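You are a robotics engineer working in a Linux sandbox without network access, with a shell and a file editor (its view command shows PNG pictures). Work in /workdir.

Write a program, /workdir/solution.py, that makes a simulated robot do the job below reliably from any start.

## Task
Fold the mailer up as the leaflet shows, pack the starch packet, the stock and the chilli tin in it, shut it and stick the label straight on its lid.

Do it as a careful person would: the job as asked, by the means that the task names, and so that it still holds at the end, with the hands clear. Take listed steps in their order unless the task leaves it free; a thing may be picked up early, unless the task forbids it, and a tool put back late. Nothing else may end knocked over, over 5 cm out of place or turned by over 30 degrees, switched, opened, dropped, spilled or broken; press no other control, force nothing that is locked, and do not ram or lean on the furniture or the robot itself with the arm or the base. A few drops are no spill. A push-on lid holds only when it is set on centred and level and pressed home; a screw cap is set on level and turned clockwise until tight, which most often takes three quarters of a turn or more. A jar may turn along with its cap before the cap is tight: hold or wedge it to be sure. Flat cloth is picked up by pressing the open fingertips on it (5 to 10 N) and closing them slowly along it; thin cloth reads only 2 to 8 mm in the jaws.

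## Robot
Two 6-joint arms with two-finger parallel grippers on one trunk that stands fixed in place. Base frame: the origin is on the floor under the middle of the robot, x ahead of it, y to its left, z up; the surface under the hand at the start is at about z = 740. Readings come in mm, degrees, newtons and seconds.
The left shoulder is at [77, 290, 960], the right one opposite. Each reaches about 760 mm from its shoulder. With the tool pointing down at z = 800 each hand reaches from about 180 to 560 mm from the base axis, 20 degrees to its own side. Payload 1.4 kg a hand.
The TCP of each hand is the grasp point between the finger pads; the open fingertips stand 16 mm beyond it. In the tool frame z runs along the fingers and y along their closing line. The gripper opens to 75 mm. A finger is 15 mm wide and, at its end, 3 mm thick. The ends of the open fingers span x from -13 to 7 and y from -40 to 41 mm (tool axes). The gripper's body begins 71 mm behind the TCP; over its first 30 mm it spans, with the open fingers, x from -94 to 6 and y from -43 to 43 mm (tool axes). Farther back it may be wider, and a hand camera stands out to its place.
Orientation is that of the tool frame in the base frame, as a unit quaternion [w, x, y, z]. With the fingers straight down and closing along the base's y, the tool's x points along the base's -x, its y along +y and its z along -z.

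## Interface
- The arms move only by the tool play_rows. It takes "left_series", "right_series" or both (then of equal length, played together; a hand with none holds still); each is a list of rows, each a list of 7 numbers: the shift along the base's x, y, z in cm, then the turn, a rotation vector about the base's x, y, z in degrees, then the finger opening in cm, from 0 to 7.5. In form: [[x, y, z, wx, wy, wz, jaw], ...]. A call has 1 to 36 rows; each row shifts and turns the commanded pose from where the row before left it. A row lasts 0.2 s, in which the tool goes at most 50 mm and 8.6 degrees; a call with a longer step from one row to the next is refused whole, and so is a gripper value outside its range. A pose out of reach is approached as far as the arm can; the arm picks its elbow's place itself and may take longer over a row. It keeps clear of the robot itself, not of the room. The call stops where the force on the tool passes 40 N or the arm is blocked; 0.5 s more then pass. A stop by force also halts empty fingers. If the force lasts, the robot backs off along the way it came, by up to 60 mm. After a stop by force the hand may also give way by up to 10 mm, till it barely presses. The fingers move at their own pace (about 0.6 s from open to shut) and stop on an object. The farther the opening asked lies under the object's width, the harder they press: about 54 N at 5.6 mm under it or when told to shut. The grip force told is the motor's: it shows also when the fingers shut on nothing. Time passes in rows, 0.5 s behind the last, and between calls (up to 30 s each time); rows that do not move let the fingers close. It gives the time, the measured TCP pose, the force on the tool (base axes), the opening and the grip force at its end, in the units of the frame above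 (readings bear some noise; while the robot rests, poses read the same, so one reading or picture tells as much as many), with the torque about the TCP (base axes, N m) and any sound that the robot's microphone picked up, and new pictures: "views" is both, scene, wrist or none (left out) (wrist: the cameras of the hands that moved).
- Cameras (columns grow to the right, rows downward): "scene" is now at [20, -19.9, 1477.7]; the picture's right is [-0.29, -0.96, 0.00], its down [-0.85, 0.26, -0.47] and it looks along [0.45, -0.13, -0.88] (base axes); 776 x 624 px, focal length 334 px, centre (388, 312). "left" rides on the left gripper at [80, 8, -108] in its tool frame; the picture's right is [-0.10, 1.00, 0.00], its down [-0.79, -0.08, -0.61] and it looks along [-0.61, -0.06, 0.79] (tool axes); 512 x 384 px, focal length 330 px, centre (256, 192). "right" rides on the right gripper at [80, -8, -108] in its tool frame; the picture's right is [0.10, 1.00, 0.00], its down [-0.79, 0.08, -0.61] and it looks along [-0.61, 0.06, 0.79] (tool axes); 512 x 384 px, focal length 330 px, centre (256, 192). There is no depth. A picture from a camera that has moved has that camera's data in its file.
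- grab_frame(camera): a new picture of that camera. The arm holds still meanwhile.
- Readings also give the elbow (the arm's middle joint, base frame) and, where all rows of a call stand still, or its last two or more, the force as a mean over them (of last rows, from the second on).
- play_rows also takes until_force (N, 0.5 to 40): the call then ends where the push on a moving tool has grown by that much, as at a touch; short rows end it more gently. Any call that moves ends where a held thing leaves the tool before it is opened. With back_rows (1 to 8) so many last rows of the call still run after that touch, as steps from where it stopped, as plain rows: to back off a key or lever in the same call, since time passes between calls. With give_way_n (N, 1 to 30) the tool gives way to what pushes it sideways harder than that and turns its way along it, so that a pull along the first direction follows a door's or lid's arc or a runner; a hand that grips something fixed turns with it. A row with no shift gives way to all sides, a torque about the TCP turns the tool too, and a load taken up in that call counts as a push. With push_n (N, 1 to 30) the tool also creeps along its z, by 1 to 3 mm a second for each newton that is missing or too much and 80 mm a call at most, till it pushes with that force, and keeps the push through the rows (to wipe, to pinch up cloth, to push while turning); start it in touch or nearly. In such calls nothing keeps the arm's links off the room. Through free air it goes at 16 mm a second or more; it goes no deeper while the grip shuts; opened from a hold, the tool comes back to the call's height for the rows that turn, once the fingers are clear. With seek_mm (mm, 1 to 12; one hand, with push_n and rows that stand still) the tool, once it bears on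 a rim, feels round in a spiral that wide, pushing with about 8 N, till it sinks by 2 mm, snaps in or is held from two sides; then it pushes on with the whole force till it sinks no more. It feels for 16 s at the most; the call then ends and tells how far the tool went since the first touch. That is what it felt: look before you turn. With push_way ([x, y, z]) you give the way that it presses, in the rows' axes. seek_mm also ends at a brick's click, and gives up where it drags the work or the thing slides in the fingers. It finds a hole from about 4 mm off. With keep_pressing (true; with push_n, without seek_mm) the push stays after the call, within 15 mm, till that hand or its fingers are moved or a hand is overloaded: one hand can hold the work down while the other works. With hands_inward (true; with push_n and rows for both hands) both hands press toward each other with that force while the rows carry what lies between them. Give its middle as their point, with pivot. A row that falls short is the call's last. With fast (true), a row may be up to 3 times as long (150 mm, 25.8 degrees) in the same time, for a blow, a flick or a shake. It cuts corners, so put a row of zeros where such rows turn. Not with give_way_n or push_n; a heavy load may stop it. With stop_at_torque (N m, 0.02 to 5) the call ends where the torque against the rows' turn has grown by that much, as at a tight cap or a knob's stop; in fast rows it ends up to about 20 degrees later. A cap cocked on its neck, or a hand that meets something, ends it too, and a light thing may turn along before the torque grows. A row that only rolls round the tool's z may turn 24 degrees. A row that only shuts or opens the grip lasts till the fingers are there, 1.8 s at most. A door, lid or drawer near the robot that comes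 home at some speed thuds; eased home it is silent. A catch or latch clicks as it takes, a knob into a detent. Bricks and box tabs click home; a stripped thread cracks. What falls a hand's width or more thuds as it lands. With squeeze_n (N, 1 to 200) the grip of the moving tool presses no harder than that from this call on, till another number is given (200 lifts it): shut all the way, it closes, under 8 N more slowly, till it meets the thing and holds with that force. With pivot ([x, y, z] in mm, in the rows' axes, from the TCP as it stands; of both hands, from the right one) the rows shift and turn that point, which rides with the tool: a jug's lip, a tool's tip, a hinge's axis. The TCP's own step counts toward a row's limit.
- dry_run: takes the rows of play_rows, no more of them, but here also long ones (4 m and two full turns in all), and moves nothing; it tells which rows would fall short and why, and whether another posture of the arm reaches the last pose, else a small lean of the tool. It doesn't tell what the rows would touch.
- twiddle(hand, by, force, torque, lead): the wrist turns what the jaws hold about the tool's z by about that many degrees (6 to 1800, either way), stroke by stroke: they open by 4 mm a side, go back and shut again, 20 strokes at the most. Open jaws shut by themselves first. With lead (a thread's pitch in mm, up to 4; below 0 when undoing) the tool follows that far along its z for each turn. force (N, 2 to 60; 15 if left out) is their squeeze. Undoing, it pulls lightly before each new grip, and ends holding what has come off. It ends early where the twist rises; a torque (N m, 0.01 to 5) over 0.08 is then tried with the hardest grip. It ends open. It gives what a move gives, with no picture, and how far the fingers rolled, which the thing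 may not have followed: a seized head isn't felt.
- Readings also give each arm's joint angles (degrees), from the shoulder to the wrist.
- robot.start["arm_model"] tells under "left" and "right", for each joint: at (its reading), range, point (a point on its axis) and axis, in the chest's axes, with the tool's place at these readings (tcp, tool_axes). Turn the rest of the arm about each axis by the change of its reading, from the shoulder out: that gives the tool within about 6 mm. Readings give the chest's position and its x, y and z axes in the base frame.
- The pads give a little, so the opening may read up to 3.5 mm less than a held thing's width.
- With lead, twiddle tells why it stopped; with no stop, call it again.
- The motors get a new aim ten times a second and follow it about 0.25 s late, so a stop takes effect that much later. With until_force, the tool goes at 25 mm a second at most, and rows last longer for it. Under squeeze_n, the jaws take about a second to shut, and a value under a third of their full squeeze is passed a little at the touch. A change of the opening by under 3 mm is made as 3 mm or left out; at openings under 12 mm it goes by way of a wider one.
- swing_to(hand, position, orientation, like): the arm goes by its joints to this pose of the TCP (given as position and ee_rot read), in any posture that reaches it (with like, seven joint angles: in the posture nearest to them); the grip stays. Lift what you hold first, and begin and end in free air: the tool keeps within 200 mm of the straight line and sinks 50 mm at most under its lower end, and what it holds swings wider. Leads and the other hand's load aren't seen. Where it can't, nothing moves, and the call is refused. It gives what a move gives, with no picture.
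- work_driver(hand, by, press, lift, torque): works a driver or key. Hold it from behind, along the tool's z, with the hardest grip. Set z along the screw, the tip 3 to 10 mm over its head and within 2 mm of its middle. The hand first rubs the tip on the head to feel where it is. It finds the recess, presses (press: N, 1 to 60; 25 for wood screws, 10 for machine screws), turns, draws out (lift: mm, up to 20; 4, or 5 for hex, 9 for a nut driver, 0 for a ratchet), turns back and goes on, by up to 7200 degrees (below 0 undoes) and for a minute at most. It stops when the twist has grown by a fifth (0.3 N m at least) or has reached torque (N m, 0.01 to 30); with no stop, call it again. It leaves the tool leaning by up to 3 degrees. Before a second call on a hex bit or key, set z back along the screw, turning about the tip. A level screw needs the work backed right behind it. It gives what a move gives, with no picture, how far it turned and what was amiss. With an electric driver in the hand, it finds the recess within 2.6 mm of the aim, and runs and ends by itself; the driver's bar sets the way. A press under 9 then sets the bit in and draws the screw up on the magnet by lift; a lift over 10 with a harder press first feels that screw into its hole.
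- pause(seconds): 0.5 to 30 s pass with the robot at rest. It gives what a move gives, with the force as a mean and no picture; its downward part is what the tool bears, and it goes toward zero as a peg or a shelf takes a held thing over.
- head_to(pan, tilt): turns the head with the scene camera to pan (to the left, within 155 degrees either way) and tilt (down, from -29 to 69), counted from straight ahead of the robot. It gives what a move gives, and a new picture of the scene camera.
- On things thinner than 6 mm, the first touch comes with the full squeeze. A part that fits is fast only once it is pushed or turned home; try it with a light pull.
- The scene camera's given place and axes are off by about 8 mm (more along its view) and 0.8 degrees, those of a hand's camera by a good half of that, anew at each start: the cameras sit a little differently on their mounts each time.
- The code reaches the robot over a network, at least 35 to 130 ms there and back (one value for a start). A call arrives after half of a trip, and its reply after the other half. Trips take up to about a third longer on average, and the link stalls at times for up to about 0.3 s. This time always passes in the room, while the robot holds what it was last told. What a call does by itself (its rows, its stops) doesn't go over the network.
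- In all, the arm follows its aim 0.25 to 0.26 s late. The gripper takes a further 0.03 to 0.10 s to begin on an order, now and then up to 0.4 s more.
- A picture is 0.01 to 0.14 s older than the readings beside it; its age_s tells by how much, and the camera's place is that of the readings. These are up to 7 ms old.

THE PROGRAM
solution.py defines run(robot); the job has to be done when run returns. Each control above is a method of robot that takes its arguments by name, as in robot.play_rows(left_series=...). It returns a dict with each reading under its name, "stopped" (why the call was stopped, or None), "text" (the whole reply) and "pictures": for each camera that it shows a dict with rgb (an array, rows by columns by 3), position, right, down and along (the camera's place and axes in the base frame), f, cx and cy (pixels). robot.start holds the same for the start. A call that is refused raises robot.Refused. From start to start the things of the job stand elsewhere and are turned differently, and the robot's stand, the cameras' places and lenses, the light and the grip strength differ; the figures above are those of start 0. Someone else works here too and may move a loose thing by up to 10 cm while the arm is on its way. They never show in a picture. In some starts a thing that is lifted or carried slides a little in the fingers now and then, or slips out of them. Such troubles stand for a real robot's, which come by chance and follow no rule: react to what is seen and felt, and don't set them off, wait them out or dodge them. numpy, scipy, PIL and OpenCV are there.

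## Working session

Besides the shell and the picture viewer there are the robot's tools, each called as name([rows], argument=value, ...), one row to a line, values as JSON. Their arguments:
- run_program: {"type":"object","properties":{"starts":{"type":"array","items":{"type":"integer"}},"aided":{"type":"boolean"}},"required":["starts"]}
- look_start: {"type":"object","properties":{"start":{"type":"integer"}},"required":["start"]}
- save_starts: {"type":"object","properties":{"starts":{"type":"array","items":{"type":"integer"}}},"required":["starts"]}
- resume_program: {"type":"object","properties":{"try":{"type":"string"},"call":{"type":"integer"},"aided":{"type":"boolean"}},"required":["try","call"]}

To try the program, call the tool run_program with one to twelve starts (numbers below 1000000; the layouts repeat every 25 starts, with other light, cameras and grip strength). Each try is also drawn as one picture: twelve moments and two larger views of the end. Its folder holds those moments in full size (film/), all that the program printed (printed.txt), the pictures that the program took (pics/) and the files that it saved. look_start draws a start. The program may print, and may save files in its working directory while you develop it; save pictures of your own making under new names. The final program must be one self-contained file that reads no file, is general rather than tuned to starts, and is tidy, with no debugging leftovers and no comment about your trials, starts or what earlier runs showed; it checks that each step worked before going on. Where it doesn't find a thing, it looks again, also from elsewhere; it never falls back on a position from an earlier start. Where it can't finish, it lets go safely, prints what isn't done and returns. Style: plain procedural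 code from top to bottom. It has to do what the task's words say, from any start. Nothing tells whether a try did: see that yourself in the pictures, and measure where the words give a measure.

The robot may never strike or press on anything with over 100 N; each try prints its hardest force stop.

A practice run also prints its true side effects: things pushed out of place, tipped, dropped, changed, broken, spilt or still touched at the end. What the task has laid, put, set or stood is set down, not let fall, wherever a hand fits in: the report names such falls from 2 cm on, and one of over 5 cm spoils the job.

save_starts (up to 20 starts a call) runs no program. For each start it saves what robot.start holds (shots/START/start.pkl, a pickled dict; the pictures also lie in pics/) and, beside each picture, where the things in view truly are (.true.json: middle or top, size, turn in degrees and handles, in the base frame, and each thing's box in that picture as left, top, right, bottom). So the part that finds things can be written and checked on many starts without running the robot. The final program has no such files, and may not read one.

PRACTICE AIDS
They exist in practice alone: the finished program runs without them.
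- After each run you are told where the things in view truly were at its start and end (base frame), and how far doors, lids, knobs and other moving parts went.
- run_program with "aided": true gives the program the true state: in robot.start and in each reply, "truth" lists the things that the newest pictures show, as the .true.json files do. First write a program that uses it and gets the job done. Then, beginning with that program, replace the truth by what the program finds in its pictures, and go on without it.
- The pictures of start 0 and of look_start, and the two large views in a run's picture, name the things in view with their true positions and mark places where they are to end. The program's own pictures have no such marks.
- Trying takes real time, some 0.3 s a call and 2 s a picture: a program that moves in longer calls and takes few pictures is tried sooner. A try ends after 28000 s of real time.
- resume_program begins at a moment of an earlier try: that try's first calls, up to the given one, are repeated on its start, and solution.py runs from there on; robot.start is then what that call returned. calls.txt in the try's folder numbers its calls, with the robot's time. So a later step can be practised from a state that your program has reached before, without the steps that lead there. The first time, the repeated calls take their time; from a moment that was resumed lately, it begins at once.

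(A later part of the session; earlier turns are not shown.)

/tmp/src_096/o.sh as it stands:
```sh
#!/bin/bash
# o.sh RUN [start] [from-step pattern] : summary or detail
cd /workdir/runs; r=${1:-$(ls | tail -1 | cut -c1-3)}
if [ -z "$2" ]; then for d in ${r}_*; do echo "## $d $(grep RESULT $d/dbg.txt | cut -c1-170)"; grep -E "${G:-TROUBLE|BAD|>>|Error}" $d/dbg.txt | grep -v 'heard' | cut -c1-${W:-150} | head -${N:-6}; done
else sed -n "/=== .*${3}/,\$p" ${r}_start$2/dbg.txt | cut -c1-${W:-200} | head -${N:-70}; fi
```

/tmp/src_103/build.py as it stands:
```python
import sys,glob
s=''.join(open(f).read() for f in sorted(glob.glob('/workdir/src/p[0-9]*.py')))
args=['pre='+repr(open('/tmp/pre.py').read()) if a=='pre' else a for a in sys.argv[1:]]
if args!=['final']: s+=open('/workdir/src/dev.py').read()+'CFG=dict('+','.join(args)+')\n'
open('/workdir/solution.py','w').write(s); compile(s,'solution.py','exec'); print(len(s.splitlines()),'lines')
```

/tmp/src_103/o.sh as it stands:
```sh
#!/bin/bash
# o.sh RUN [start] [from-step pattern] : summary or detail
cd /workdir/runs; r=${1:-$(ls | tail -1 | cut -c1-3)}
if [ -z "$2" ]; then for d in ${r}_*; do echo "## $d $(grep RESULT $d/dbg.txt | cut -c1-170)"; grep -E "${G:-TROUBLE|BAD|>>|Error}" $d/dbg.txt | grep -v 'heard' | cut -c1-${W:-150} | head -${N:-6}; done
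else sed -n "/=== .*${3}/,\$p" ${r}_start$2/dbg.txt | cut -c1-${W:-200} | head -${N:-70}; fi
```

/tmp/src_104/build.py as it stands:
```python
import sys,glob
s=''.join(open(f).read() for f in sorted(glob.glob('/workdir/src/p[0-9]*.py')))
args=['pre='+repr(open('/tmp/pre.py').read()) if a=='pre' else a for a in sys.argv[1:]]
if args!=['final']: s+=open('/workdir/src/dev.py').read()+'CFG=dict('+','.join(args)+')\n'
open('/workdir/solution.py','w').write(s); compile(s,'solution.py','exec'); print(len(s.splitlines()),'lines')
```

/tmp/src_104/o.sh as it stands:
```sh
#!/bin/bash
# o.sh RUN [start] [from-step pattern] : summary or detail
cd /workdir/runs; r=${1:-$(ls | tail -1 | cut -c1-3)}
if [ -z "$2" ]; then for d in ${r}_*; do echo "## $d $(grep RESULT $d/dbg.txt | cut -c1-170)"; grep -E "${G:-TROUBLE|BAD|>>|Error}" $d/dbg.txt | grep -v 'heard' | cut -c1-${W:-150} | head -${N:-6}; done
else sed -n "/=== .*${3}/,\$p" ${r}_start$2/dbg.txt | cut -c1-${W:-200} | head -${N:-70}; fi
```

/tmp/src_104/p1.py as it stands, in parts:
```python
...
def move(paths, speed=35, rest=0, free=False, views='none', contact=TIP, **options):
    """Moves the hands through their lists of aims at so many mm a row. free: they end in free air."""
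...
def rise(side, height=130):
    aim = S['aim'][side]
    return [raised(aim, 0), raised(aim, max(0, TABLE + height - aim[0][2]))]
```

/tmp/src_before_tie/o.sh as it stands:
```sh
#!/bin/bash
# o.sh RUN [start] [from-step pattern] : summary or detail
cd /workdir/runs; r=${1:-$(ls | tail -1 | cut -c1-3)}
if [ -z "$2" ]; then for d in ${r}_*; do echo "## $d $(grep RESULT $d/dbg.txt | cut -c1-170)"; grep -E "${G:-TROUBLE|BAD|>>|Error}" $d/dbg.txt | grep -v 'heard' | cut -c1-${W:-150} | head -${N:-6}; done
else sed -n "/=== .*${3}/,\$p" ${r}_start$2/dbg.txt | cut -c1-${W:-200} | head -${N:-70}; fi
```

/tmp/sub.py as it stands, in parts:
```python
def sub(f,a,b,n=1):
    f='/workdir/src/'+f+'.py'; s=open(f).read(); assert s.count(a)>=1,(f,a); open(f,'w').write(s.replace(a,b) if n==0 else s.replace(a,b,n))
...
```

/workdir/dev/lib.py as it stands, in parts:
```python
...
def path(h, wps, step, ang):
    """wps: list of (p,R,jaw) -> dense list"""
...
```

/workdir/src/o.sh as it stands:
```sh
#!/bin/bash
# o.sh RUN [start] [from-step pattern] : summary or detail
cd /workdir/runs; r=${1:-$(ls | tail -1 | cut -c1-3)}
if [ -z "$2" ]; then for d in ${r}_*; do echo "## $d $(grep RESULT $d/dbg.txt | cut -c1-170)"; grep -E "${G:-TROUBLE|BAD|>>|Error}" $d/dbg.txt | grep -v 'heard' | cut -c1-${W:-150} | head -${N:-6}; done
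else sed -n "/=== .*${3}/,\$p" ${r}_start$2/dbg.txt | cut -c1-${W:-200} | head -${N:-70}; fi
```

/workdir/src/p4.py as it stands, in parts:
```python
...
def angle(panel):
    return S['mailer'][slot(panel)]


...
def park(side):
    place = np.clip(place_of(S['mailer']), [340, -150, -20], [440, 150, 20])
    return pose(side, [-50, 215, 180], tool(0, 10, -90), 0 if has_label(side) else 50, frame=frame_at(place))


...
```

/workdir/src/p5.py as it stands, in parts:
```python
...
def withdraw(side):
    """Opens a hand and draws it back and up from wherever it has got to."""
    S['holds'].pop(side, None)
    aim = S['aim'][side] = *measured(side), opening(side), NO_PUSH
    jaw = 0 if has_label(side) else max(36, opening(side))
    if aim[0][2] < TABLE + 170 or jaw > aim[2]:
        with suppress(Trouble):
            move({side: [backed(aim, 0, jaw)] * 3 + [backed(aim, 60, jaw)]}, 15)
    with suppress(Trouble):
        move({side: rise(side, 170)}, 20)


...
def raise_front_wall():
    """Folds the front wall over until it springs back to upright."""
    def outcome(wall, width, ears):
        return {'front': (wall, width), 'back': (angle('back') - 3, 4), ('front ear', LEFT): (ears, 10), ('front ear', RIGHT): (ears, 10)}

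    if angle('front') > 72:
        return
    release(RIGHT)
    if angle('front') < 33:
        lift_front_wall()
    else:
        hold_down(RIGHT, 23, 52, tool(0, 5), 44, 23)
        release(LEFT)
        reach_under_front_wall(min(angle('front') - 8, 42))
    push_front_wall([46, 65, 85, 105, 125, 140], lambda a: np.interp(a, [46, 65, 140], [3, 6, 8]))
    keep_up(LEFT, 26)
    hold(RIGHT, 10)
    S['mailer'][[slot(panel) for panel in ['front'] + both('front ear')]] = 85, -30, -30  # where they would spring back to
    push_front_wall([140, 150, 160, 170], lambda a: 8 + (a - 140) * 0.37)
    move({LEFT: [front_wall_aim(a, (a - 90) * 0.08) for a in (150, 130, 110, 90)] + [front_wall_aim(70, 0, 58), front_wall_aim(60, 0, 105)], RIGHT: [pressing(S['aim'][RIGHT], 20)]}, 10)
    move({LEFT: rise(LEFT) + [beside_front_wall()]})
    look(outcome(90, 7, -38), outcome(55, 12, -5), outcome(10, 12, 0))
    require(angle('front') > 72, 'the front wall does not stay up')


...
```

```bash
cd /workdir; N=8 W=170 src/o.sh 105; N=75 W=190 src/o.sh 105 480 "raise the front wall" | sed -E 's/ (sta|sto|chi)\[[^]]*\]//g' | sed -n 20,60p; N=50 W=190 src/o.sh 105 438 "raise the front wall" | sed -E 's/ (sta|sto|chi)\[[^]]*\]//g'
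```

```text
## 105_start430 RESULT DONE
   VISION BAD q=0.36 at [ 403. -131.    7.] err[-11.   -2.6   0.6]  5.2s
   TROUBLE raise the back wall: the back wall does not stay up
   VISION BAD q=0.43 at [ 406. -128.    7.] err[-8.5  0.6  0.8]  10.9s
## 105_start438 RESULT DONE
   TROUBLE raise the front wall: stopped in row 4 (right hand): the force on the tool passed its limit at 40 N (the readings are from after the stop); the commanded pose 
   VISION BAD q=0.51 at [410.   3.  -7.] err[-1.5 -0.1  0.1] LFE-27 RFE-26 2.4s
   VISION BAD q=0.66 at [411.   1.  -7.] err[-1.8 -1.4 -0. ] LFE-28 1.9s
## 105_start455 RESULT DONE
## 105_start480 RESULT FAILED raise the front wall: RuntimeError('raise the front wall: a pose is out of reach')
   TROUBLE fold the left back ear: a back ear does not fold
   TROUBLE fold the left back ear: a back ear does not fold
   TROUBLE raise the front wall: forced
   >> left hand out of reach, approached as far as the arm can row 6 (row 6: the arm would meet the other arm; short by 9.0 mm and 7.0 degrees)
   >> left hand out of reach, approached as far as the arm can row 1 (row 1: the arm would meet the other arm; short by 20.0 mm and 9.0 degrees)
   TROUBLE raise the front wall: a pose is out of reach
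   >> left hand out of reach, approached as far as the arm can row 3 (row 3: the arm would meet the other arm; short by 11.0 mm and 7.0 degrees)
   >> left hand out of reach, approached as far as the arm can row 1 (row 1: the arm would meet the other arm; short by 15.0 mm and 9.0 degrees)
## 105_start487 RESULT DONE
   TROUBLE fold the right back ear: a back ear does not fold
   TROUBLE raise the front wall: forced
## 105_start500 RESULT DONE
   TROUBLE raise the front wall: forced
#124 raise_front_wall/lift_front_wall:984 L[-83 81 52]e[-6 -1 -6]F[-2 1 -3]w60 M[2 -1 -1] FW=38
#125 push_front_wall:941 L[-67 82 67]e[-3 0 -1]F[-6 -2 -2]w60 R[14 -51 -1]e[-8 0 -4]F[4 -1 28]w44 M[2 -1 -1] FW=56
#126 push_front_wall:941 L[-44 83 76]e[5 0 1]F[-5 1 -1]w60 R[13 -51 -1]e[-8 0 -4]F[5 0 28]w44 M[3 -1 -1] FW=87
#127 push_front_wall:941 L[-31 84 71]e[1 1 -6]F[-7 4 2]w60 R[13 -51 -1]e[-8 0 -4]F[4 0 28]w44 M[3 -1 -1] FW=104
   TROUBLE raise the front wall: forced
#128 recover/withdraw:795 L[-75 83 109]e[1 -1 -2]F[1 1 -2]w60 M[3 -1 -1] FW=51
#129 recover/withdraw:797 L[-74 83 157]e[1 -1 -2]F[0 1 -2]w60 M[2 -1 -1]
#130 recover/hold_on:754 R[18 -51 1]e[-4 0 -2]F[0 0 26]w44 M[2 -1 -1]
#131 recover/look:666 L[-69 108 163]e[-16 -108 -17]F[0 1 -1]w57 M[2 -1 -1]
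   >> left hand out of reach, approached as far as the arm can row 6 (row 6: the arm would meet the other arm; short by 9.0 mm and 7.0 degrees)
#132 recover/look:666 L[-69 108 163]e[-15 -108 -17]F[0 0 -2]w57 M[2 -1 -1]
   >> left hand out of reach, approached as far as the arm can row 1 (row 1: the arm would meet the other arm; short by 20.0 mm and 9.0 degrees)
   TROUBLE raise the front wall: a pose is out of reach
#133 recover/withdraw:797 L[-70 108 163]e[0 0 0]F[0 0 -1]w57 M[2 -1 -1]
#134 recover/hold_on:754 R[18 -51 1]e[-4 0 -2]F[-1 0 27]w44 M[2 -1 -1]
#135 recover/look:666 L[-70 108 163]e[-16 -107 -17]F[0 0 -1]w57 M[2 -1 -1]
   >> left hand out of reach, approached as far as the arm can row 3 (row 3: the arm would meet the other arm; short by 11.0 mm and 7.0 degrees)
#136 recover/look:666 L[-70 108 163]e[-16 -107 -17]F[-1 0 -1]w57 M[2 -1 -1]
   >> left hand out of reach, approached as far as the arm can row 1 (row 1: the arm would meet the other arm; short by 15.0 mm and 9.0 degrees)
#137 recover/look:666 L[-70 108 163]e[-16 -108 -17]F[-1 1 -2]w57 M[2 -1 -1]
   >> left hand out of reach, approached as far as the arm can row 1 (row 1: the arm would meet the other arm; short by 25.0 mm and 8.0 degrees)
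   TROUBLE raise the front wall: a pose is out of reach
#138 recover/withdraw:797 L[-70 108 163]e[0 0 0]F[0 1 -1]w57 M[2 -1 -1]
#139 recover/hold_on:754 R[18 -51 1]e[-4 0 -2]F[-1 0 27]w44 M[2 -1 -1]
#140 recover/look:666 L[-70 108 163]e[-16 -107 -17]F[1 0 -1]w57 M[2 -1 -1]
   >> left hand out of reach, approached as far as the arm can row 3 (row 3: the arm would meet the other arm; short by 11.0 mm and 7.0 degrees)
#141 recover/look:666 L[-70 108 163]e[-16 -107 -17]F[0 0 -1]w57 M[2 -1 -1]
   >> left hand out of reach, approached as far as the arm can row 1 (row 1: the arm would meet the other arm; short by 16.0 mm and 9.0 degrees)
   TROUBLE raise the front wall: a pose is out of reach
#142 recover/withdraw:797 L[-70 108 163]e[0 0 0]F[0 0 -1]w57 M[2 -1 -1]
#143 recover/hold_on:754 R[18 -51 1]e[-4 0 -2]F[-1 0 27]w44 M[2 -1 -1]
#144 recover/look:666 L[-70 108 163]e[-16 -108 -17]F[0 0 -1]w57 M[2 -1 -1]
   >> left hand out of reach, approached as far as the arm can row 3 (row 3: the arm would meet the other arm; short by 11.0 mm and 7.0 degrees)
#145 recover/look:666 L[-70 108 163]e[-16 -108 -17]F[-1 -1 0]w57 M[2 -1 -1]
   >> left hand out of reach, approached as far as the arm can row 1 (row 1: the arm would meet the other arm; short by 15.0 mm and 9.0 degrees)
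#146 recover/look:666 L[-70 108 163]e[-16 -108 -17]F[0 1 -1]w57 M[2 -1 -1]
   >> left hand out of reach, approached as far as the arm can row 1 (row 1: the arm would meet the other arm; short by 25.0 mm and 9.0 degrees)
   TROUBLE raise the front wall: a pose is out of reach

#147 <module>:74 L[-70 108 164]e[0 0 0]F[0 0 -1]w57 R[18 -51 1]e[-4 0 -2]F[0 -1 26]w44 M[2 -1 -1]
RESULT FAILED raise the front wall: RuntimeError('raise the front wall: a pose is out of reach')
=== raise the front wall: call 61 t=181.9
#62 lift_front_wall/pinch:777 R[47 -106 83]e[-4 4 0]F[-3 -1 0]w35 M[2 -1 0]
#63 lift_front_wall/pinch:778 R[79 -111 47]e[2 -2 2]F[-2 -1 1]w2.1 M[2 -1 0] RBE=90
#64 lift_front_wall/tilt_back_wall:909 L[-51 216 185]e[0 2 5]F[-3 0 -2]w50 R[91 -111 40]e[4 -1 4]F[-5 -2 5]w1.9 M[6 -1 0]t20
#65 lift_front_wall/reach_under_front_wall:957 L[-119 84 76]e[1 1 -1]F[1 0 2]w59 M[6 -1 0]t20
#66 lift_front_wall/reach_under_front_wall:958 L[-84 84 52]e[-1 1 -3]F[1 -1 1]w59 M[6 -1 0]t20
#67 lift_front_wall/tilt_back_wall:909 R[87 -110 43]e[3 0 4]F[3 2 5]w1.9 M[6 0 0]t17
#68 lift_front_wall/let_go:785 L[-90 83 52]e[-1 2 -3]F[0 0 1]w59 R[53 -112 114]e[1 -1 -1]F[3 2 -2]w36 M[12 0 0]t30 BW=33
#69 raise_front_wall/lift_front_wall:972 R[-11 -53 55]e[0 -1 0]F[-3 -2 2]w44 M[12 0 0]t30
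#70 raise_front_wall/lift_front_wall:973 L[-83 84 52]e[-1 2 -3]F[0 -1 0]w59 R[-20 -53 28]e[1 -1 0]F[1 0 3]w44 M[5 0 0]t16
#71 raise_front_wall/lift_front_wall:975 L[-87 82 51]e[0 5 -5]F[-2 2 -3]w59 R[-22 -54 1]e[4 2 -2]F[3 1 17]w44 M[7 2 -2] FW=36
#72 lift_front_wall/hold:748 R[-23 -55 0]e[3 0 -3]F[2 1 22]w44 M[7 2 -2]
#73 push_front_wall:941 L[-79 83 61]e[2 6 -1]F[-3 2 -5]w59 R[-27 -56 -1]e[-1 -1 -4]F[5 1 23]w44 M[7 2 -2] FW=46
#74 push_front_wall:941 L[-74 83 65]e[-3 5 -3]F[-4 2 -3]w60 R[-27 -56 -1]e[-1 -1 -4]F[6 1 23]w44 M[7 2 -2] FW=52
#75 raise_front_wall/lift_front_wall:978 L[-104 80 41]e[3 4 3]F[0 0 1]w2.6 R[-22 -55 0]e[4 1 -3]F[0 0 22]w44 M[7 2 -2] FW=45
#76 raise_front_wall/lift_front_wall:980 L[-104 79 43]e[4 3 5]F[0 1 2]w2.6 R[14 -55 29]e[-1 -1 1]F[-4 -4 0]w44 M[9 2 -2]t1
   see q=0.58 at [393.   2.  -2.] err[-1.2 -1.4 -0.1]  1.1s
#77 raise_front_wall/lift_front_wall:982 R[21 -54 5]e[0 0 2]F[2 2 1]w44 M[2 1 0]t1
#78 lift_front_wall/hold:748 L[-105 79 40]e[5 3 2]F[2 0 0]w2.6 R[18 -57 -1]e[-3 -4 -4]F[0 0 25]w44 M[2 1 0]
#79 raise_front_wall/lift_front_wall:984 L[-78 80 54]e[-2 0 -4]F[-3 0 -6]w60 M[2 1 0]
#80 push_front_wall:941 L[-64 81 67]e[0 1 -1]F[-5 0 -4]w60 R[14 -56 -1]e[-7 -2 -4]F[5 0 27]w44 M[2 1 0] FW=62
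#81 push_front_wall:941 L[-45 82 74]e[3 1 -1]F[-5 4 1]w60 R[14 -56 -1]e[-7 -2 -4]F[5 1 28]w44 M[2 1 0] FW=87
#82 push_front_wall:941 L[-29 80 74]e[2 0 -2]F[-6 2 2]w60 R[14 -56 -1]e[-7 -2 -4]F[5 1 27]w44 M[2 1 0] FW=106
#83 push_front_wall:941 L[-12 81 66]e[1 0 -2]F[-5 0 4]w60 R[14 -56 -1]e[-7 -2 -4]F[5 1 27]w44 M[2 1 0] FW=126
#84 push_front_wall:941 L[-5 80 59]e[-2 0 0]F[-6 1 7]w60 R[14 -56 -2]e[-7 -2 -5]F[4 0 27]w44 M[2 1 0] FW=138 LFE=-6 RFE=-6
#85 raise_front_wall/hold:748 R[20 -55 2]e[0 -2 -1]F[1 2 13]w44 M[2 1 0]
#86 push_front_wall:941 L[-11 81 61]e[0 0 12]F[0 -2 2]w60 R[13 -51 4]e[1 0 1]F[0 1 1]w44 M[13 -1 -3] FW=132
   STOPPED stopped in row 4 (right hand): the force on the tool passed its limit at 40 N (the readings are from after the stop); the commanded pose is now the measured one
   TROUBLE raise the front wall: stopped in row 4 (right hand): the force on the tool passed its limit at 40 N (the readings are from after the stop); the commanded pose is now the measured 
#87 recover/withdraw:795 L[-70 74 94]e[-6 0 -7]F[2 -2 -1]w60 R[10 -52 4]e[0 0 0]F[1 0 0]w44 M[18 0 -5] FW=78
#88 recover/withdraw:797 L[-69 75 152]e[-5 1 -7]F[1 -1 -2]w60 M[18 0 -5]
#89 recover/hold_on:754 R[9 -53 2]e[0 0 -1]F[-2 -3 12]w44 M[18 0 -5]
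#90 recover/look:666 L[-91 208 171]e[-4 0 -9]F[-2 0 -1]w51 M[18 0 -5]
   VISION BAD q=0.51 at [410.   3.  -7.] err[-1.5 -0.1  0.1] LFE-27 RFE-26 2.4s
=== fold the right front ear: call 90 t=245.5
#91 hold_by_side_panel/hold_down:759 L[-28 181 27]e[-1 -1 2]F[1 0 2]w45 M[1 0 0]
#92 hold_by_side_panel/hold_down:760 L[-26 181 3]e[0 0 0]F[-3 0 1]w45 M[1 0 0]
#93 hold_down/hold:748 L[-28 181 0]e[-2 -1 -3]F[1 0 22]w45 M[1 0 0]
#94 fold_front_ear:1028 R[-80 -116 85]e[-4 0 -2]F[-2 -1 2]w66 M[1 0 0]
#95 fold_front_ear:1029 R[-51 -145 44]e[2 2 0]F[3 1 0]w1.9 M[2 0 0] RFE=22
#96 fold_front_ear:1032 R[-57 -76 47]e[4 -3 3]F[3 1 2]w2.1 M[2 0 0] FW=81 RFE=164
#97 fold_front_ear:1032 R[-57 -76 47]e[4 -3 3]F[2 1 1]w2.1 M[2 0 0]
#98 fold_front_ear:1033 R[-28 -114 50]e[2 -1 2]F[3 2 0]w1.9 M[2 0 0] RFE=86
#99 fold_front_ear/let_go:785 R[-27 -115 117]e[0 -1 0]F[0 0 -1]w36 M[2 0 0] FW=79
#100 fold_front_ear/look:666 R[-52 -218 180]e[0 -3 0]F[4 0 1]w50 M[2 0 0]
   VISION BAD q=0.66 at [411.   1.  -7.] err[-1.8 -1.4 -0. ] LFE-28 1.9s
=== fold the left front ear: call 100 t=280.8
#101 hold_by_side_panel/hold_down:759 R[-26 -182 28]e[1 1 3]F[0 -1 2]w47 M[2 1 0]
#102 hold_by_side_panel/hold_down:760 R[-29 -184 1]e[-2 0 -2]F[0 0 2]w47 M[2 1 0]
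#103 hold_down/hold:748 R[-30 -184 -1]e[-3 -1 -4]F[0 0 23]w47 M[2 1 0]
```

```bash
cd /workdir && N=40 W=190 src/o.sh 105 430 "raise the back wall" | sed -E 's/ (sta|sto|chi)\[[^]]*\]//g'; cat src/p3.py
```

```text
=== raise the back wall: call 68 t=178.9
#69 raise_back_wall/pinch:777 L[90 112 68]e[-2 2 -3]F[-3 3 -1]w35 M[1 0 0]
#70 raise_back_wall/pinch:778 L[99 109 24]e[0 -1 -2]F[0 -2 1]w2.0 M[1 0 0]
#71 raise_back_wall/tilt_back_wall:909 L[68 107 46]e[-1 -3 -2]F[1 -1 2]w2.0 M[0 0 0]t1 BW=45
#72 raise_back_wall/pinch:777 R[74 -105 97]e[2 3 4]F[3 -1 2]w36 M[0 0 -1]t1
#73 raise_back_wall/pinch:778 R[67 -110 45]e[-3 0 -3]F[2 0 2]w2.0 M[0 0 0]t1
#74 raise_back_wall/carry:824 L[66 108 57]e[8 3 9]F[-1 1 1]w2.0 R[66 -111 47]e[16 4 -1]F[7 2 0]w2.0 M[9 5 -7]t3 BW=48 LBE=88
#75 raise_back_wall/let_go:785 L[-7 103 93]e[2 -4 3]F[2 -3 -1]w36 M[15 4 2]t3
#76 raise_back_wall/tilt_back_wall:909 L[38 95 93]e[1 -5 3]F[2 -1 -1]w36 R[38 -110 41]e[6 13 2]F[2 2 2]w2.0 M[-19 5 9]t5 BW=90 RBE=97
#77 raise_back_wall/tilt_back_wall:909 L[4 101 93]e[2 -4 3]F[1 -2 -1]w36 R[64 -113 42]e[10 6 -6]F[-4 0 0]w2.0 M[7 5 4]t4 BW=49 RO=4
#78 raise_back_wall/let_go:785 L[-10 101 93]e[2 -4 3]F[2 -2 -1]w36 R[40 -119 123]e[-4 -1 -5]F[0 0 -1]w36 M[19 6 3]t33 RBE=92 RO=0
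#79 raise_back_wall/look:666 L[-56 210 184]e[2 -4 4]F[-3 2 -1]w50 R[-84 -221 176]e[-2 -4 -4]F[2 -1 1]w50 M[19 6 3]t33
   VISION BAD q=0.36 at [ 403. -131.    7.] err[-11.   -2.6   0.6]  5.2s
   TROUBLE raise the back wall: the back wall does not stay up
#80 recover/withdraw:797 L[-55 210 184]e[0 0 0]F[-3 1 -1]w50 M[11 3 -1]t33
#81 recover/withdraw:797 R[-84 -220 176]e[0 0 0]F[2 -1 0]w50 M[11 3 -1]t33
#82 recover/look:666 L[-63 214 178]e[0 1 -2]F[4 -2 0]w50 R[-61 -216 181]e[-1 1 1]F[-6 1 -2]w50 M[11 3 -1]t33
   VISION BAD q=0.43 at [ 406. -128.    7.] err[-8.5  0.6  0.8]  10.9s
#83 raise_back_wall/pinch:777 L[82 113 72]e[2 0 0]F[-1 1 0]w35 M[9 -1 -1]t33 BW=35
#84 raise_back_wall/pinch:778 L[89 110 29]e[-3 -1 2]F[-2 1 1]w2.0 M[8 1 -1]t33 LBE=90
#85 raise_back_wall/tilt_back_wall:909 L[66 107 46]e[-5 -2 -1]F[1 0 1]w2.0 R[-48 -219 181]e[0 2 1]F[-2 1 0]w50 M[-3 2 -1] BW=47 LO=4
#86 raise_back_wall/pinch:777 R[76 -110 95]e[2 1 2]F[-1 0 0]w35 M[-3 2 -1]
#87 raise_back_wall/pinch:778 R[73 -109 46]e[-1 2 -2]F[1 -1 1]w2.0 M[-3 2 -1]
#88 raise_back_wall/carry:824 L[65 107 48]e[-4 2 0]F[1 1 1]w2.0 R[74 -111 46]e[1 4 -2]F[3 1 1]w2.0 M[-12 -1 -5]
#89 raise_back_wall/let_go:785 L[-2 103 90]e[-3 -1 2]F[1 -3 -2]w36 M[-2 6 -1]
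#90 raise_back_wall/tilt_back_wall:909 R[38 -111 38]e[1 4 -1]F[-1 0 7]w2.0 M[-3 6 -1]t1 BW=92 RBE=89
#91 raise_back_wall/tilt_back_wall:909 L[1 103 90]e[-3 -1 2]F[2 -2 0]w36 R[74 -112 46]e[-2 3 -2]F[-7 -1 2]w2.0 M[-5 6 -1] BW=46
#92 raise_back_wall/let_go:785 R[74 -113 124]e[-1 2 -4]F[-3 0 -1]w36 M[-4 6 -1]t5 BW=38 LO=2
#93 raise_back_wall/look:666 L[-53 207 182]e[-3 -1 2]F[-2 1 0]w51 R[-44 -222 179]e[-1 0 -1]F[1 -1 0]w50 M[-4 6 -1]t5
   see q=0.68 at [ 393. -130.    2.] err[ 2.2 -0.4  0.1]  1.4s
=== raise the front wall: call 93 t=259.4
#94 lift_front_wall/pinch:777 R[56 -109 79]e[0 1 -3]F[-2 -1 0]w35 M[-2 0 0]t5
#95 lift_front_wall/pinch:778 R[80 -111 46]e[-2 0 1]F[-2 0 2]w2.0 M[-2 0 0]t5
#96 lift_front_wall/tilt_back_wall:909 L[-58 207 182]e[-3 -1 2]F[-1 1 0]w51 R[91 -110 38]e[0 0 3]F[-5 -1 3]w2.0 M[4 0 0]t26
#97 lift_front_wall/reach_under_front_wall:957 L[-115 83 75]e[2 2 -1]F[0 1 1]w60 M[4 0 0]t26
#98 lift_front_wall/reach_under_front_wall:958 L[-83 82 56]e[-2 0 1]F[1 -2 1]w60 M[4 0 0]t26
#99 lift_front_wall/tilt_back_wall:909 R[90 -107 41]e[-1 1 3]F[4 0 4]w2.0 M[2 0 -1]t20
#100 lift_front_wall/let_go:785 L[-88 81 56]e[-2 1 0]F[-1 -1 1]w60 R[61 -109 116]e[2 0 2]F[2 0 -1]w36 M[8 0 -1]t32 BW=35
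#101 raise_front_wall/lift_front_wall:972 R[-5 -51 56]e[1 1 1]F[0 -1 1]w44 M[8 0 -1]t32
#102 raise_front_wall/lift_front_wall:973 L[-81 81 56]e[-2 1 0]F[0 0 1]w60 R[-15 -54 29]e[0 -1 0]F[2 0 3]w44 M[1 0 -1]t17 FW=3


# ---------------------------------------------------------------- pictures

def tones(rgb):
    """Logarithm of the red, and of red over blue."""
    logs = cv2.log(rgb.astype(np.float32) + 8)
    return logs[..., 0], logs[..., 0] - logs[..., 2]


def foreign_mask(rgb, warm):
    """Where the picture shows neither card nor wood."""
    red, warmth = tones(rgb)
    needed = warm - np.interp(red, [4.0, 4.8], [0.07, 0.2])
    return cv2.morphologyEx((cv2.blur(warmth, (3, 3)) < needed).astype(np.uint8), cv2.MORPH_OPEN, np.ones((3, 3), np.uint8))


def edge_maps(rgb):
    """Strength (0 to 1) of steps and grooves in eight directions, in a mix of colours that hides the wood's grain."""
    red, warmth = tones(rgb)
    plain = cv2.GaussianBlur(red + 0.6 * warmth, (0, 0), 0.9)
    gx, gy = (cv2.Sobel(plain, -1, 1 - i, i, scale=1 / 8) for i in (0, 1))
    gxx, gxy, gyy = (cv2.Sobel(plain, -1, 2 - i, i, scale=1 / 4) for i in (0, 1, 2))
    maps = []
    y, x = np.mgrid[-3:4, -3:4]
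    for c, s in zip(*map(np.ndarray.tolist, cos_sin(np.arange(8) * 22.5))):
        line = np.maximum(0, 1 - np.abs(c * x + s * y)) * (np.hypot(x, y) < 3.7)
        line = (line / line.sum()).astype(np.float32)
        step, groove = (cv2.filter2D(g, -1, line) for g in (c * gx + s * gy, c * c * gxx + 2 * c * s * gxy + s * s * gyy))
        maps.append(step * step + 2 * np.maximum(groove, 0) ** 2)
    strongest = np.max(maps, 0)
    return maps / (cv2.dilate(strongest, np.ones((5, 5), np.uint8)) + 2 * cv2.blur(np.minimum(strongest, 4e-4), (15, 15)) + 1e-4)


def project(view, points):
    local = (points - view['position']) @ view['axes']
    return view['centre'] + view['f'] * local[..., :2] / np.maximum(local[..., 2:], 1)


def true_camera(view, errors):
    position, axes = view['told']
    if view['camera'] == HEAD:
        return position + errors[6:9], turn(errors[9:12]) @ axes
    (p0, R0), (p1, R1) = forward(view['camera'], view['joints'])[:2], true_pose(view['camera'], view['joints'], errors)
    return p1 + R1 @ (R0.T @ (position - p0) + errors[6:9]), R1 @ turn(errors[9:12]) @ R0.T @ axes


def plain_view(camera):
    picture = S['reply']['pictures'][NAME[camera]]
    view = dict(camera=camera, rgb=picture['rgb'], f=picture['f'], centre=np.array([picture['cx'], picture['cy']]) - 0.5,
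                told=(np.array(picture['position'], float), np.array([picture['right'], picture['down'], picture['along']], float).T),
                joints=camera and inverse(camera, *read_pose(camera)))
    view['position'], view['axes'] = true_camera(view, S['errors'][camera])
    view['pivot'] = view['position'] if camera == HEAD else measured(camera)[0]
    return view


def edge_view(view):
    """The view, halved or cut to the table's middle, with its edge maps."""
    if view['camera'] == HEAD:
        corner = np.clip(project(view, np.array([450.0, 0, TABLE])) - [190, 160], 0, None).astype(int)
        view = dict(view, rgb=view['rgb'][corner[1]:corner[1] + 300, corner[0]:corner[0] + 380], centre=view['centre'] - corner)
    else:
        view = dict(view, rgb=cv2.resize(view['rgb'], None, fx=0.5, fy=0.5, interpolation=cv2.INTER_AREA), f=view['f'] / 2, centre=view['centre'] / 2 - 0.25)
    foreign = cv2.dilate(foreign_mask(view['rgb'], S['warm'][view['camera']]), np.ones((5, 5), np.uint8)) > 0
    foreign[[0, -1]] = foreign[:, [0, -1]] = True
    sharp = edge_maps(view['rgb']) * ~foreign
    broad = np.array([cv2.GaussianBlur(cv2.dilate(m, np.ones((3, 3), np.uint8)), (0, 0), 1.5) for m in sharp])
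    return dict(view, sharp=sharp, fine=(sharp - 0.25) * ~foreign, broad=(broad - 0.25) * ~foreign)


def fresh_views():
    return [plain_view(camera) for camera, name in NAME.items() if name in S['reply']['pictures']]


def lookup(maps, bins, pixels):
    cells = np.clip(pixels + 0.5, 0, np.array(maps.shape[:0:-1], pixels.dtype) - 1).astype(np.int32)
    return maps[bins, cells[..., 1], cells[..., 0]]


# ---------------------------------------------------------------- fitting the panels to pictures
# A fit's vector x holds the mailer's place and turn (6), each panel's crease angle, and a nudge (6) for each view.

HINGES, VIEWS = 6, 6 + len(M['keys'])


def mailer_axes(x):
    return spin(2, x[5]) @ spin(1, x[4]) @ spin(0, x[3])


def nudged(view, twist):
    R, pivot = turn(twist[3:]), view['pivot'] + twist[:3]
    return dict(view, position=pivot + R @ (view['position'] - view['pivot']), axes=R @ view['axes'], pivot=pivot)


def seen_edges(view, frames):
    """Points on the panels' edges that no other panel hides, with their pixels and directions."""
    turns, shifts = frames
    k = M['panel']

    def placed(flat):
        return np.einsum('nij,nj->ni', turns[k], flat)

    eyes = np.einsum('kji,kj->ki', turns, view['position'] - shifts)
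    inset = np.einsum('kji,nkj->nki', turns, (placed(M['points'] - 3 * M['out']) + shifts[k])[:, None] - shifts, optimize=True)
    behind = inset[..., 2] * np.sign(eyes[:, 2]) < -0.5
    share = eyes[:, 2] / np.where(behind, eyes[:, 2] - inset[..., 2], 1)
    cells = np.clip(eyes[:, :2] + share[..., None] * (inset - eyes)[..., :2] + 350.5, 0, 699).astype(int)
    hidden = (behind & (M['chart'][cells[..., 0], cells[..., 1]] == np.arange(len(turns)))).any(1)
    rim = M['cut'] & (((eyes[k] - M['points']) * M['out']).sum(1) > 0)
    points = placed(M['points'] + np.outer(np.where(rim, 0, 1.5 * np.sign(eyes[k, 2])), UP)) + shifts[k]
    pixels = project(view, points)
    along = project(view, points + placed(M['along'])) - pixels
    length = np.linalg.norm(along, axis=1) + 1e-6
    normals = along[:, ::-1] * [1, -1] / length[:, None]
    edges = dict(points=points, pixels=pixels, normals=normals, panel=k, weight=np.minimum(length * 9, 8) / 4,
                 bins=np.round(np.arctan2(normals[:, 1], normals[:, 0]) * 8 / np.pi).astype(int) % 8)
    inside = ((pixels > -25) & (pixels < np.add(view['rgb'].shape[1::-1], 25))).all(1)
    keep = ~hidden & inside & ((points - view['position']) @ view['axes'][:, 2] > 40)
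    return {key: value[keep] for key, value in edges.items()}


def model_edges(views, x, slopes=False):
    """The visible edge points in each view; slopes: with the change of their pixels per unit of each entry of x."""
    frames = turns, shifts = panel_frames(x[:3], mailer_axes(x), x[HINGES:VIEWS])
    hinge_axes, hinge_points = np.einsum('kij,kj->ki', turns, M['axes']), np.einsum('kij,kj->ki', turns, M['pivots']) + shifts
    found = []
    for i, view in enumerate(views):
        own = slice(VIEWS + 6 * i, VIEWS + 6 * i + 6)
        view = nudged(view, x[own])
        edges = seen_edges(view, frames)
        found.append(edges)
        if slopes:
            points = edges['points'][:, None]
            motion = np.zeros((len(points), len(x), 3))
            motion[:, :3] = np.eye(3)
            motion[:, 3:6] = np.radians(np.cross([turns[0][:, 0], spin(2, x[5])[:, 1], UP], points - x[:3]))
            motion[:, HINGES:VIEWS] = np.radians(np.cross(hinge_axes, points - hinge_points)) * M['carries'][edges['panel'], :, None]
            motion[:, own] = -np.concatenate([motion[:, :3], np.radians(np.cross(np.eye(3), points - view['pivot']))], 1)
            local, motion = (points - view['position']) @ view['axes'], motion @ view['axes']
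            edges['slopes'] = view['f'] * (motion[..., :2] - motion[..., 2:] * local[..., :2] / local[..., 2:]) / local[..., 2:]
    return found


def agreement(views, x, kind='fine'):
    """How much of the pictures' edge the model explains; edges of the model that coincide count once."""
    total = 0
    for view, edges in zip(views, model_edges(views, x)):
        pixels, normals = edges['pixels'].astype(np.float32), edges['normals'].astype(np.float32)
        across, along = ((pixels @ ways.T).T - (pixels * ways).sum(1)[:, None] for ways in (normals, normals[:, ::-1] * np.float32([1, -1])))
        overlap = np.maximum(0, 1 - (across / 2.5) ** 2) * np.maximum(0, 1 - np.abs(along) / 6) * (normals @ normals.T) ** 2
        total += lookup(view[kind], edges['bins'], pixels) @ (edges['weight'] / np.maximum(1, overlap @ edges['weight'] / 1.5))
    return total


def supported_share(views, x):
    """The share of the model's unhidden edge that the pictures bear out."""
    values = np.concatenate([lookup(view['fine'], edges['bins'], edges['pixels']) for view, edges in zip(views, model_edges(views, x))])
    return (values > 0.05).sum() / ((values != 0).sum() + 10)


def refine(views, x, mean, spread, widths=(4, 3, 2, 1.5, 1.2, 1, 1)):
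    """Draws the model's edges onto the nearest edges in the pictures. Returns x and its inverse covariance."""
    offsets = np.arange(-8, 8.1, 0.5)
    for width in widths:
        normal, pull = np.diag(spread ** -2.0), (mean - x) / spread ** 2
        for view, edges in zip(views, model_edges(views, x, True)):
            if not len(edges['bins']):
                continue
            spots = (edges['pixels'][:, None] + offsets[:, None] * edges['normals'][:, None]).astype(np.float32)
            height, breadth = view['rgb'].shape[:2]
            rows = np.clip(spots[..., 1], 0, height - 1) + height * edges['bins'][:, None].astype(np.float32)
            profile = cv2.remap(view['sharp'].reshape(-1, breadth), spots[..., 0], rows, cv2.INTER_LINEAR) ** 2
            peak = (profile * np.exp(-offsets ** 2 / (2 * width ** 2))).argmax(1)
            profile *= np.abs(offsets - offsets[peak, None]) <= 1.5
            miss = profile @ offsets / (profile.sum(1) + 1e-9)
            weight = edges['weight'] * profile.max(1) * np.exp(-miss ** 2 / (2 * (1.3 * width) ** 2)) / max(width, 1.2) ** 2
            slopes = np.einsum('npi,ni->np', edges['slopes'], edges['normals'])
            normal += slopes.T * weight @ slopes
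            pull += slopes.T @ (weight * miss)
        x = x + np.linalg.solve(normal, pull)
    return x, normal


def search(views, x, spread, count, keep):
    """The best of many random steps from x."""
    steps = (S['random'].standard_normal((count, len(x))) * spread).astype(np.float32)
    steps[0] = 0
    scores = np.zeros(count)
    for view, edges in zip(views, model_edges(views, x, True)):
        few = slice(None, None, 1 + len(edges['bins']) // 130)
        pixels = edges['pixels'][few].astype(np.float32) + np.tensordot(steps, edges['slopes'][few].astype(np.float32), (1, 1))
        scores += lookup(view['broad'], edges['bins'][few], pixels) @ edges['weight'][few] * few.step
    return x + steps[np.argsort(-scores)[:keep]]


def best_fit(views, guesses, mean, spread):
    fits = [refine(views, search(views, guess, spread * 0.3, 500, 1)[0], mean, spread) for guess in guesses]
    return max(fits, key=lambda fit: agreement(views, fit[0]) - 0.5 * (((fit[0] - mean) / spread) ** 2).sum())


def sweep_table(views, x, reach, turns, keep):
    """The best places for the mailer within reach (x, y) of where x has it, at each of these turns."""
    shifts = np.mgrid[-reach[0]:reach[0]:6, -reach[1]:reach[1]:6, :1].reshape(3, -1).T.astype(np.float32)
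    best = []
    for by in turns:
        guess = x + by * np.eye(len(x))[5]
        scores = np.zeros(len(shifts))
        for view, edges in zip(views, model_edges(views, guess)):
            few = slice(None, None, 1 + len(edges['bins']) // 110)
            scores += lookup(view['broad'], edges['bins'][few], project(view, edges['points'][few] + shifts[:, None])) @ edges['weight'][few] * few.step
        guess[:3] += shifts[scores.argmax()]
        best.append((scores.max(), guess))
    return [guess for _, guess in sorted(best, key=lambda entry: -entry[0])[:keep]]


# ---------------------------------------------------------------- calibration on the flat blank

HEAD_SPREAD = [8, 8, 10, 0.45, 0.45, 0.45]
ARM_SPREAD = [0.35, 0.15, 0.15, 2, 1.5, 2, 4, 4, 4, 0.3, 0.3, 0.3, 0.8, 0.8, 0.5]
ERROR_SPREAD = np.array([[0] * 6 + HEAD_SPREAD + [0] * 3, ARM_SPREAD, ARM_SPREAD])
OPEN_TIPS = np.array([[6, -39.5, 16], [6, 39.5, 16]])


def all_errors(values):
    """The errors of head and arms: sag, and so many spreads of each kind, which leave the TCP true with the hand before its shoulder."""
    errors = np.reshape(values, (3, 15)) * ERROR_SPREAD
    for side in HANDS:
        home = np.array([400, side * 300, 885])
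        errors[side, 12:] += home - forward(side, inverse(side, home, DOWN) + errors[side, :6])[0] + [1.5, side * 1.5, -5.3]
        errors[side, 1:3] += [-0.97, 0.51]
    return errors


def tip_pixels(view, errors):
    p, R = true_pose(view['camera'], view['joints'], errors)
    position, axes = true_camera(view, errors)
    return project(dict(view, position=position, axes=axes), p + OPEN_TIPS @ R.T)


def fingertips(view):
    """Pixels of the open fingertips: the top ends of the two dark shapes near where they are expected."""
    tips = []
    for column, row in np.round(tip_pixels(view, np.zeros(15))).astype(int):
        patch = cv2.resize(view['rgb'][row - 35:row + 45, column - 35:column + 35].max(2), None, fx=4, fy=4, interpolation=cv2.INTER_CUBIC)
        light, dark = np.median(patch[:60]), np.percentile(patch[-60:], 10)
        count, labels, stats, _ = cv2.connectedComponentsWithStats((patch < (light + dark) / 2).astype(np.uint8))
        if count < 2 or light < 1.8 * dark:
            return None
        rows, columns = np.nonzero(labels == 1 + stats[1:, cv2.CC_STAT_AREA].argmax())
        tips.append([column - 35 + (columns[rows < rows.min() + 12].mean() + 0.5) / 4, row - 35 + rows.min() / 4])
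    return np.array(tips)


def sight_blank(view, spread):
    """Where a camera is, reckoned from the flat blank that it sees, or None."""
    edges = edge_view(view)
    mean, spread = np.append(S['mailer'], np.zeros(6)), np.append(np.full(VIEWS, 1e-3), spread)
    x, normal = best_fit([edges], search([edges], mean, spread, 10000, 8), mean, spread)
    if supported_share([edges], x) < 0.5 - 0.04 * S['tries']:
        return None
    seen, (origin, axes) = nudged(view, x[VIEWS:]), mailer_frame()
    noise = np.linalg.inv(normal[VIEWS:, VIEWS:]) / 2 + np.diag([0.7, 0.7, 0.7, 0.04, 0.04, 0.04]) * (view['camera'] != HEAD)
    return dict(view=view, axes=axes.T @ seen['axes'], pivot=axes.T @ (seen['pivot'] - origin), arm=seen['axes'].T @ (seen['pivot'] - seen['position']),
                weights=np.linalg.cholesky(np.linalg.inv(noise)).T)


def solve_errors(sights, tips):
    """Finds the joints' and mounts' errors, and the blank's place, that explain all sights and the fingertips' pixels."""
    def misses(values):
        errors, origin, axes = all_errors(values[3:]), np.array([*values[:2], TABLE]), spin(2, values[2])
        rows = [values[3:] / 3]
        for sight in sights:
            position, R = true_camera(sight['view'], errors[sight['view']['camera']])
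            twist = np.append(origin + axes @ sight['pivot'] - position - R @ sight['arm'], turn_of(axes @ sight['axes'] @ R.T))
            rows.append(sight['weights'] @ twist / 4)
        for seen in tips.values():
            if seen:
                view = seen[0][0]
                rows.append((tip_pixels(view, errors[view['camera']]) - np.median([pixels for _, pixels in seen], 0)).ravel() / 5)
        return np.arcsinh(np.concatenate(rows))

    values = least_squares(misses, np.append(S['mailer'][[0, 1, 5]], np.zeros(45)), max_nfev=8).x
    S['mailer'][[0, 1, 5]], S['errors'] = values[:3], all_errors(values[3:])
```

```bash
cd /workdir && cat > /tmp/e.py <<'EOF'
import sys; sys.path.insert(0,'/tmp')
from sub import *
sub('p5',"""    \"\"\"Opens a hand and draws it back and up from wherever it has got to.\"\"\"""","""    \"\"\"Opens a hand and draws it back, up and out of the other arm's way from wherever it has got to.\"\"\"""")
sub('p5',"""    with suppress(Trouble):
        move({side: rise(side, 170)}, 20)
""","""    with suppress(Trouble):
        low, high = rise(side, 170)
        move({side: [low, high, (0.4 * high[0] + 0.6 * park(side)[0], *high[1:])]}, 20)
""")
sub('p5',"angle('front') > 72","angle('front') > 82",0)
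EOF
python3 /tmp/e.py && grep -n "angle('front') > " src/p5.py; cd runs; for d in 096_* 100_* 104_*; do sed -n '/=== raise the front wall/,/=== fold the front/p' $d/dbg.txt | grep -oE "FW=[0-9]+|FW[-+][0-9]+" | tail -2 | tr '\n' ' '; echo -n "| "; done; cd ..; python3 src/build.py override=False "until='fold the left side wall'"
```

```text
257:    if angle('front') > 82:
274:    require(angle('front') > 82, 'the front wall does not stay up')
FW=162 FW=90 | FW=162 FW=91 | FW=162 FW=91 | FW=162 FW=91 | FW=160 FW=92 | FW=162 FW=91 | FW=161 FW=90 | FW=160 FW=92 | FW=162 FW=91 | FW=162 FW=91 | FW=160 FW=89 | FW=162 FW=91 | FW=162 FW=91 | FW=162 FW=91 | FW=160 FW=92 | FW=162 FW=91 | FW=162 FW=91 | FW=161 FW=90 | FW=162 FW=91 | FW=162 FW=92 | FW=160 FW=92 | FW=161 FW=91 | FW=162 FW=91 | FW-52 FW-52 | FW=162 FW=90 | FW=161 FW=89 | FW=162 FW=92 | FW=161 FW=90 | FW=162 FW=91 | FW=161 FW=90 | FW=161 FW=90 | FW=160 FW=92 | FW=162 FW=91 | 1909 lines
```

resume_program(try="105_start480", call=127, aided=true)

```text
start 480: the program ran to its end; ended at 371 s after 31 calls; force stops 0; side effects: kit box is still touched; picture: runs/106_start480/film.png
truly, at the start (base frame, mm): mailer middle [452.0, -178.0, 741.0], turned -30.0 degrees; starch packet middle [394.0, 234.0, 754.0], turned -69.0 degrees; mailer inside top [454.0, -175.0, 743.0], turned -30.0 degrees; stock middle [478.0, 262.0, 754.0], turned -69.0 degrees; chilli tin middle [307.0, 206.0, 754.0], turned -72.0 degrees; label middle [375.0, -459.0, 815.0], turned -108.0 degrees; mailer left inner wall middle [254.0, -62.0, 741.0], turned to 0.0 degrees (shut 90.0, open 0.0); label feeder middle [409.0, -470.0, 777.0], turned -108.0 degrees; mailer left back ear middle [382.0, -25.0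, 741.0], turned to 0.0 degrees (shut 90.0, open 0.0); mailer left wall top middle [288.0, -82.0, 741.0], turned to 0.0 degrees (shut 90.0, open 0.0); mailer left lid wing middle [439.0, 55.0, 741.0], turned to 0.0 degrees (shut 90.0, open 0.0); mailer left outer wall middle [322.0, -102.0, 741.0], turned to 0.0 degrees (shut 90.0, open 0.0); white goods tray middle [391.0, 233.0, 747.0], turned -72.0 degrees; mailer left front ear middle [284.0, -192.0, 741.0], turned to -0.0 degrees (shut 90.0, open 0.0); mailer back wall middle [501.0, -94.0, 741.0], turned to -0.0 degrees (shut 90.0, open 0.0); mailer front wall middle [402.0, -263.0, 741.0], turned to 0.0 degrees (shut 90.0, open 0.0)
truly, at the end (base frame, mm): mailer middle [447.0, -123.0, 741.0], turned -99.0 degrees; mailer inside top [451.0, -124.0, 743.0], turned -99.0 degrees; chilli tin middle [304.0, 213.0, 754.0], turned -73.0 degrees; mailer right back ear middle [506.0, -244.0, 783.0], turned to 90.6 degrees (shut 90.0, open 0.0); mailer right outer wall middle [423.0, -271.0, 742.0], turned to 0.1 degrees (shut 90.0, open 0.0); mailer front wall middle [365.0, -110.0, 770.0], turned to 52.9 degrees (shut 90.0, open 0.0); mailer back wall middle [539.0, -138.0, 760.0], turned to 30.6 degrees (shut 90.0, open 0.0); mailer right front ear middle [344.0, -246.0, 770.0], turned to 1.0 degrees (shut 90.0, open 0.0); mailer right wall top middle [417.0, -310.0, 742.0], turned to 0.0 degrees (shut 90.0, open 0.0); mailer left front ear middle [388.0, 26.0, 770.0], turned to -0.0 degrees (shut 90.0, open 0.0); mailer right inner wall middle [410.0, -349.0, 742.0], turned to -0.0 degrees (shut 90.0, open 0.0); mailer left back ear middle [542.0, -26.0, 783.0], turned to 87.7 degrees (shut 90.0, open 0.0);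 mailer lid middle [621.0, -152.0, 809.0], turned to -0.3 degrees (shut 90.0, open 0.0); mailer right lid wing middle [600.0, -279.0, 809.0], turned to 0.2 degrees (shut 90.0, open 0.0); mailer left outer wall middle [472.0, 25.0, 741.0], turned to 0.0 degrees (shut 90.0, open 0.0); mailer left lid wing middle [642.0, -24.0, 809.0], turned to 0.2 degrees (shut 90.0, open 0.0)
truly, parts that move: mailer left inner wall turns from 90 (shut) to 0 (open) degrees: 0 at the start, 0 to 0.6 on the way, 0.4 at the end; mailer left back ear turns from 90 (shut) to 0 (open) degrees: 0 at the start, 0 to 172 on the way, 87.7 at the end; mailer left wall top turns from 90 (shut) to 0 (open) degrees: 0 at the start, -0.1 to 0.6 on the way, 0.3 at the end; mailer left lid wing turns from 90 (shut) to 0 (open) degrees: 0 at the start, 0 to 0.3 on the way, 0.2 at the end; mailer left outer wall turns from 90 (shut) to 0 (open) degrees: 0 at the start, -1.7 to 0.1 on the way, 0 at the end; mailer left front ear turns from 90 (shut) to 0 (open) degrees: -0 at the start, -0 to 0.1 on the way, -0 at the end; mailer back wall turns from 90 (shut) to 0 (open) degrees: -0 at the start, -0.2 to 88.9 on the way, 30.6 at the end; mailer front wall turns from 90 (shut) to 0 (open) degrees: 0 at the start, 0 to 103.7 on the way, 52.9 at the end
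FAILED raise the front wall: RuntimeError('raise the front wall: a pose is out of reach')
```

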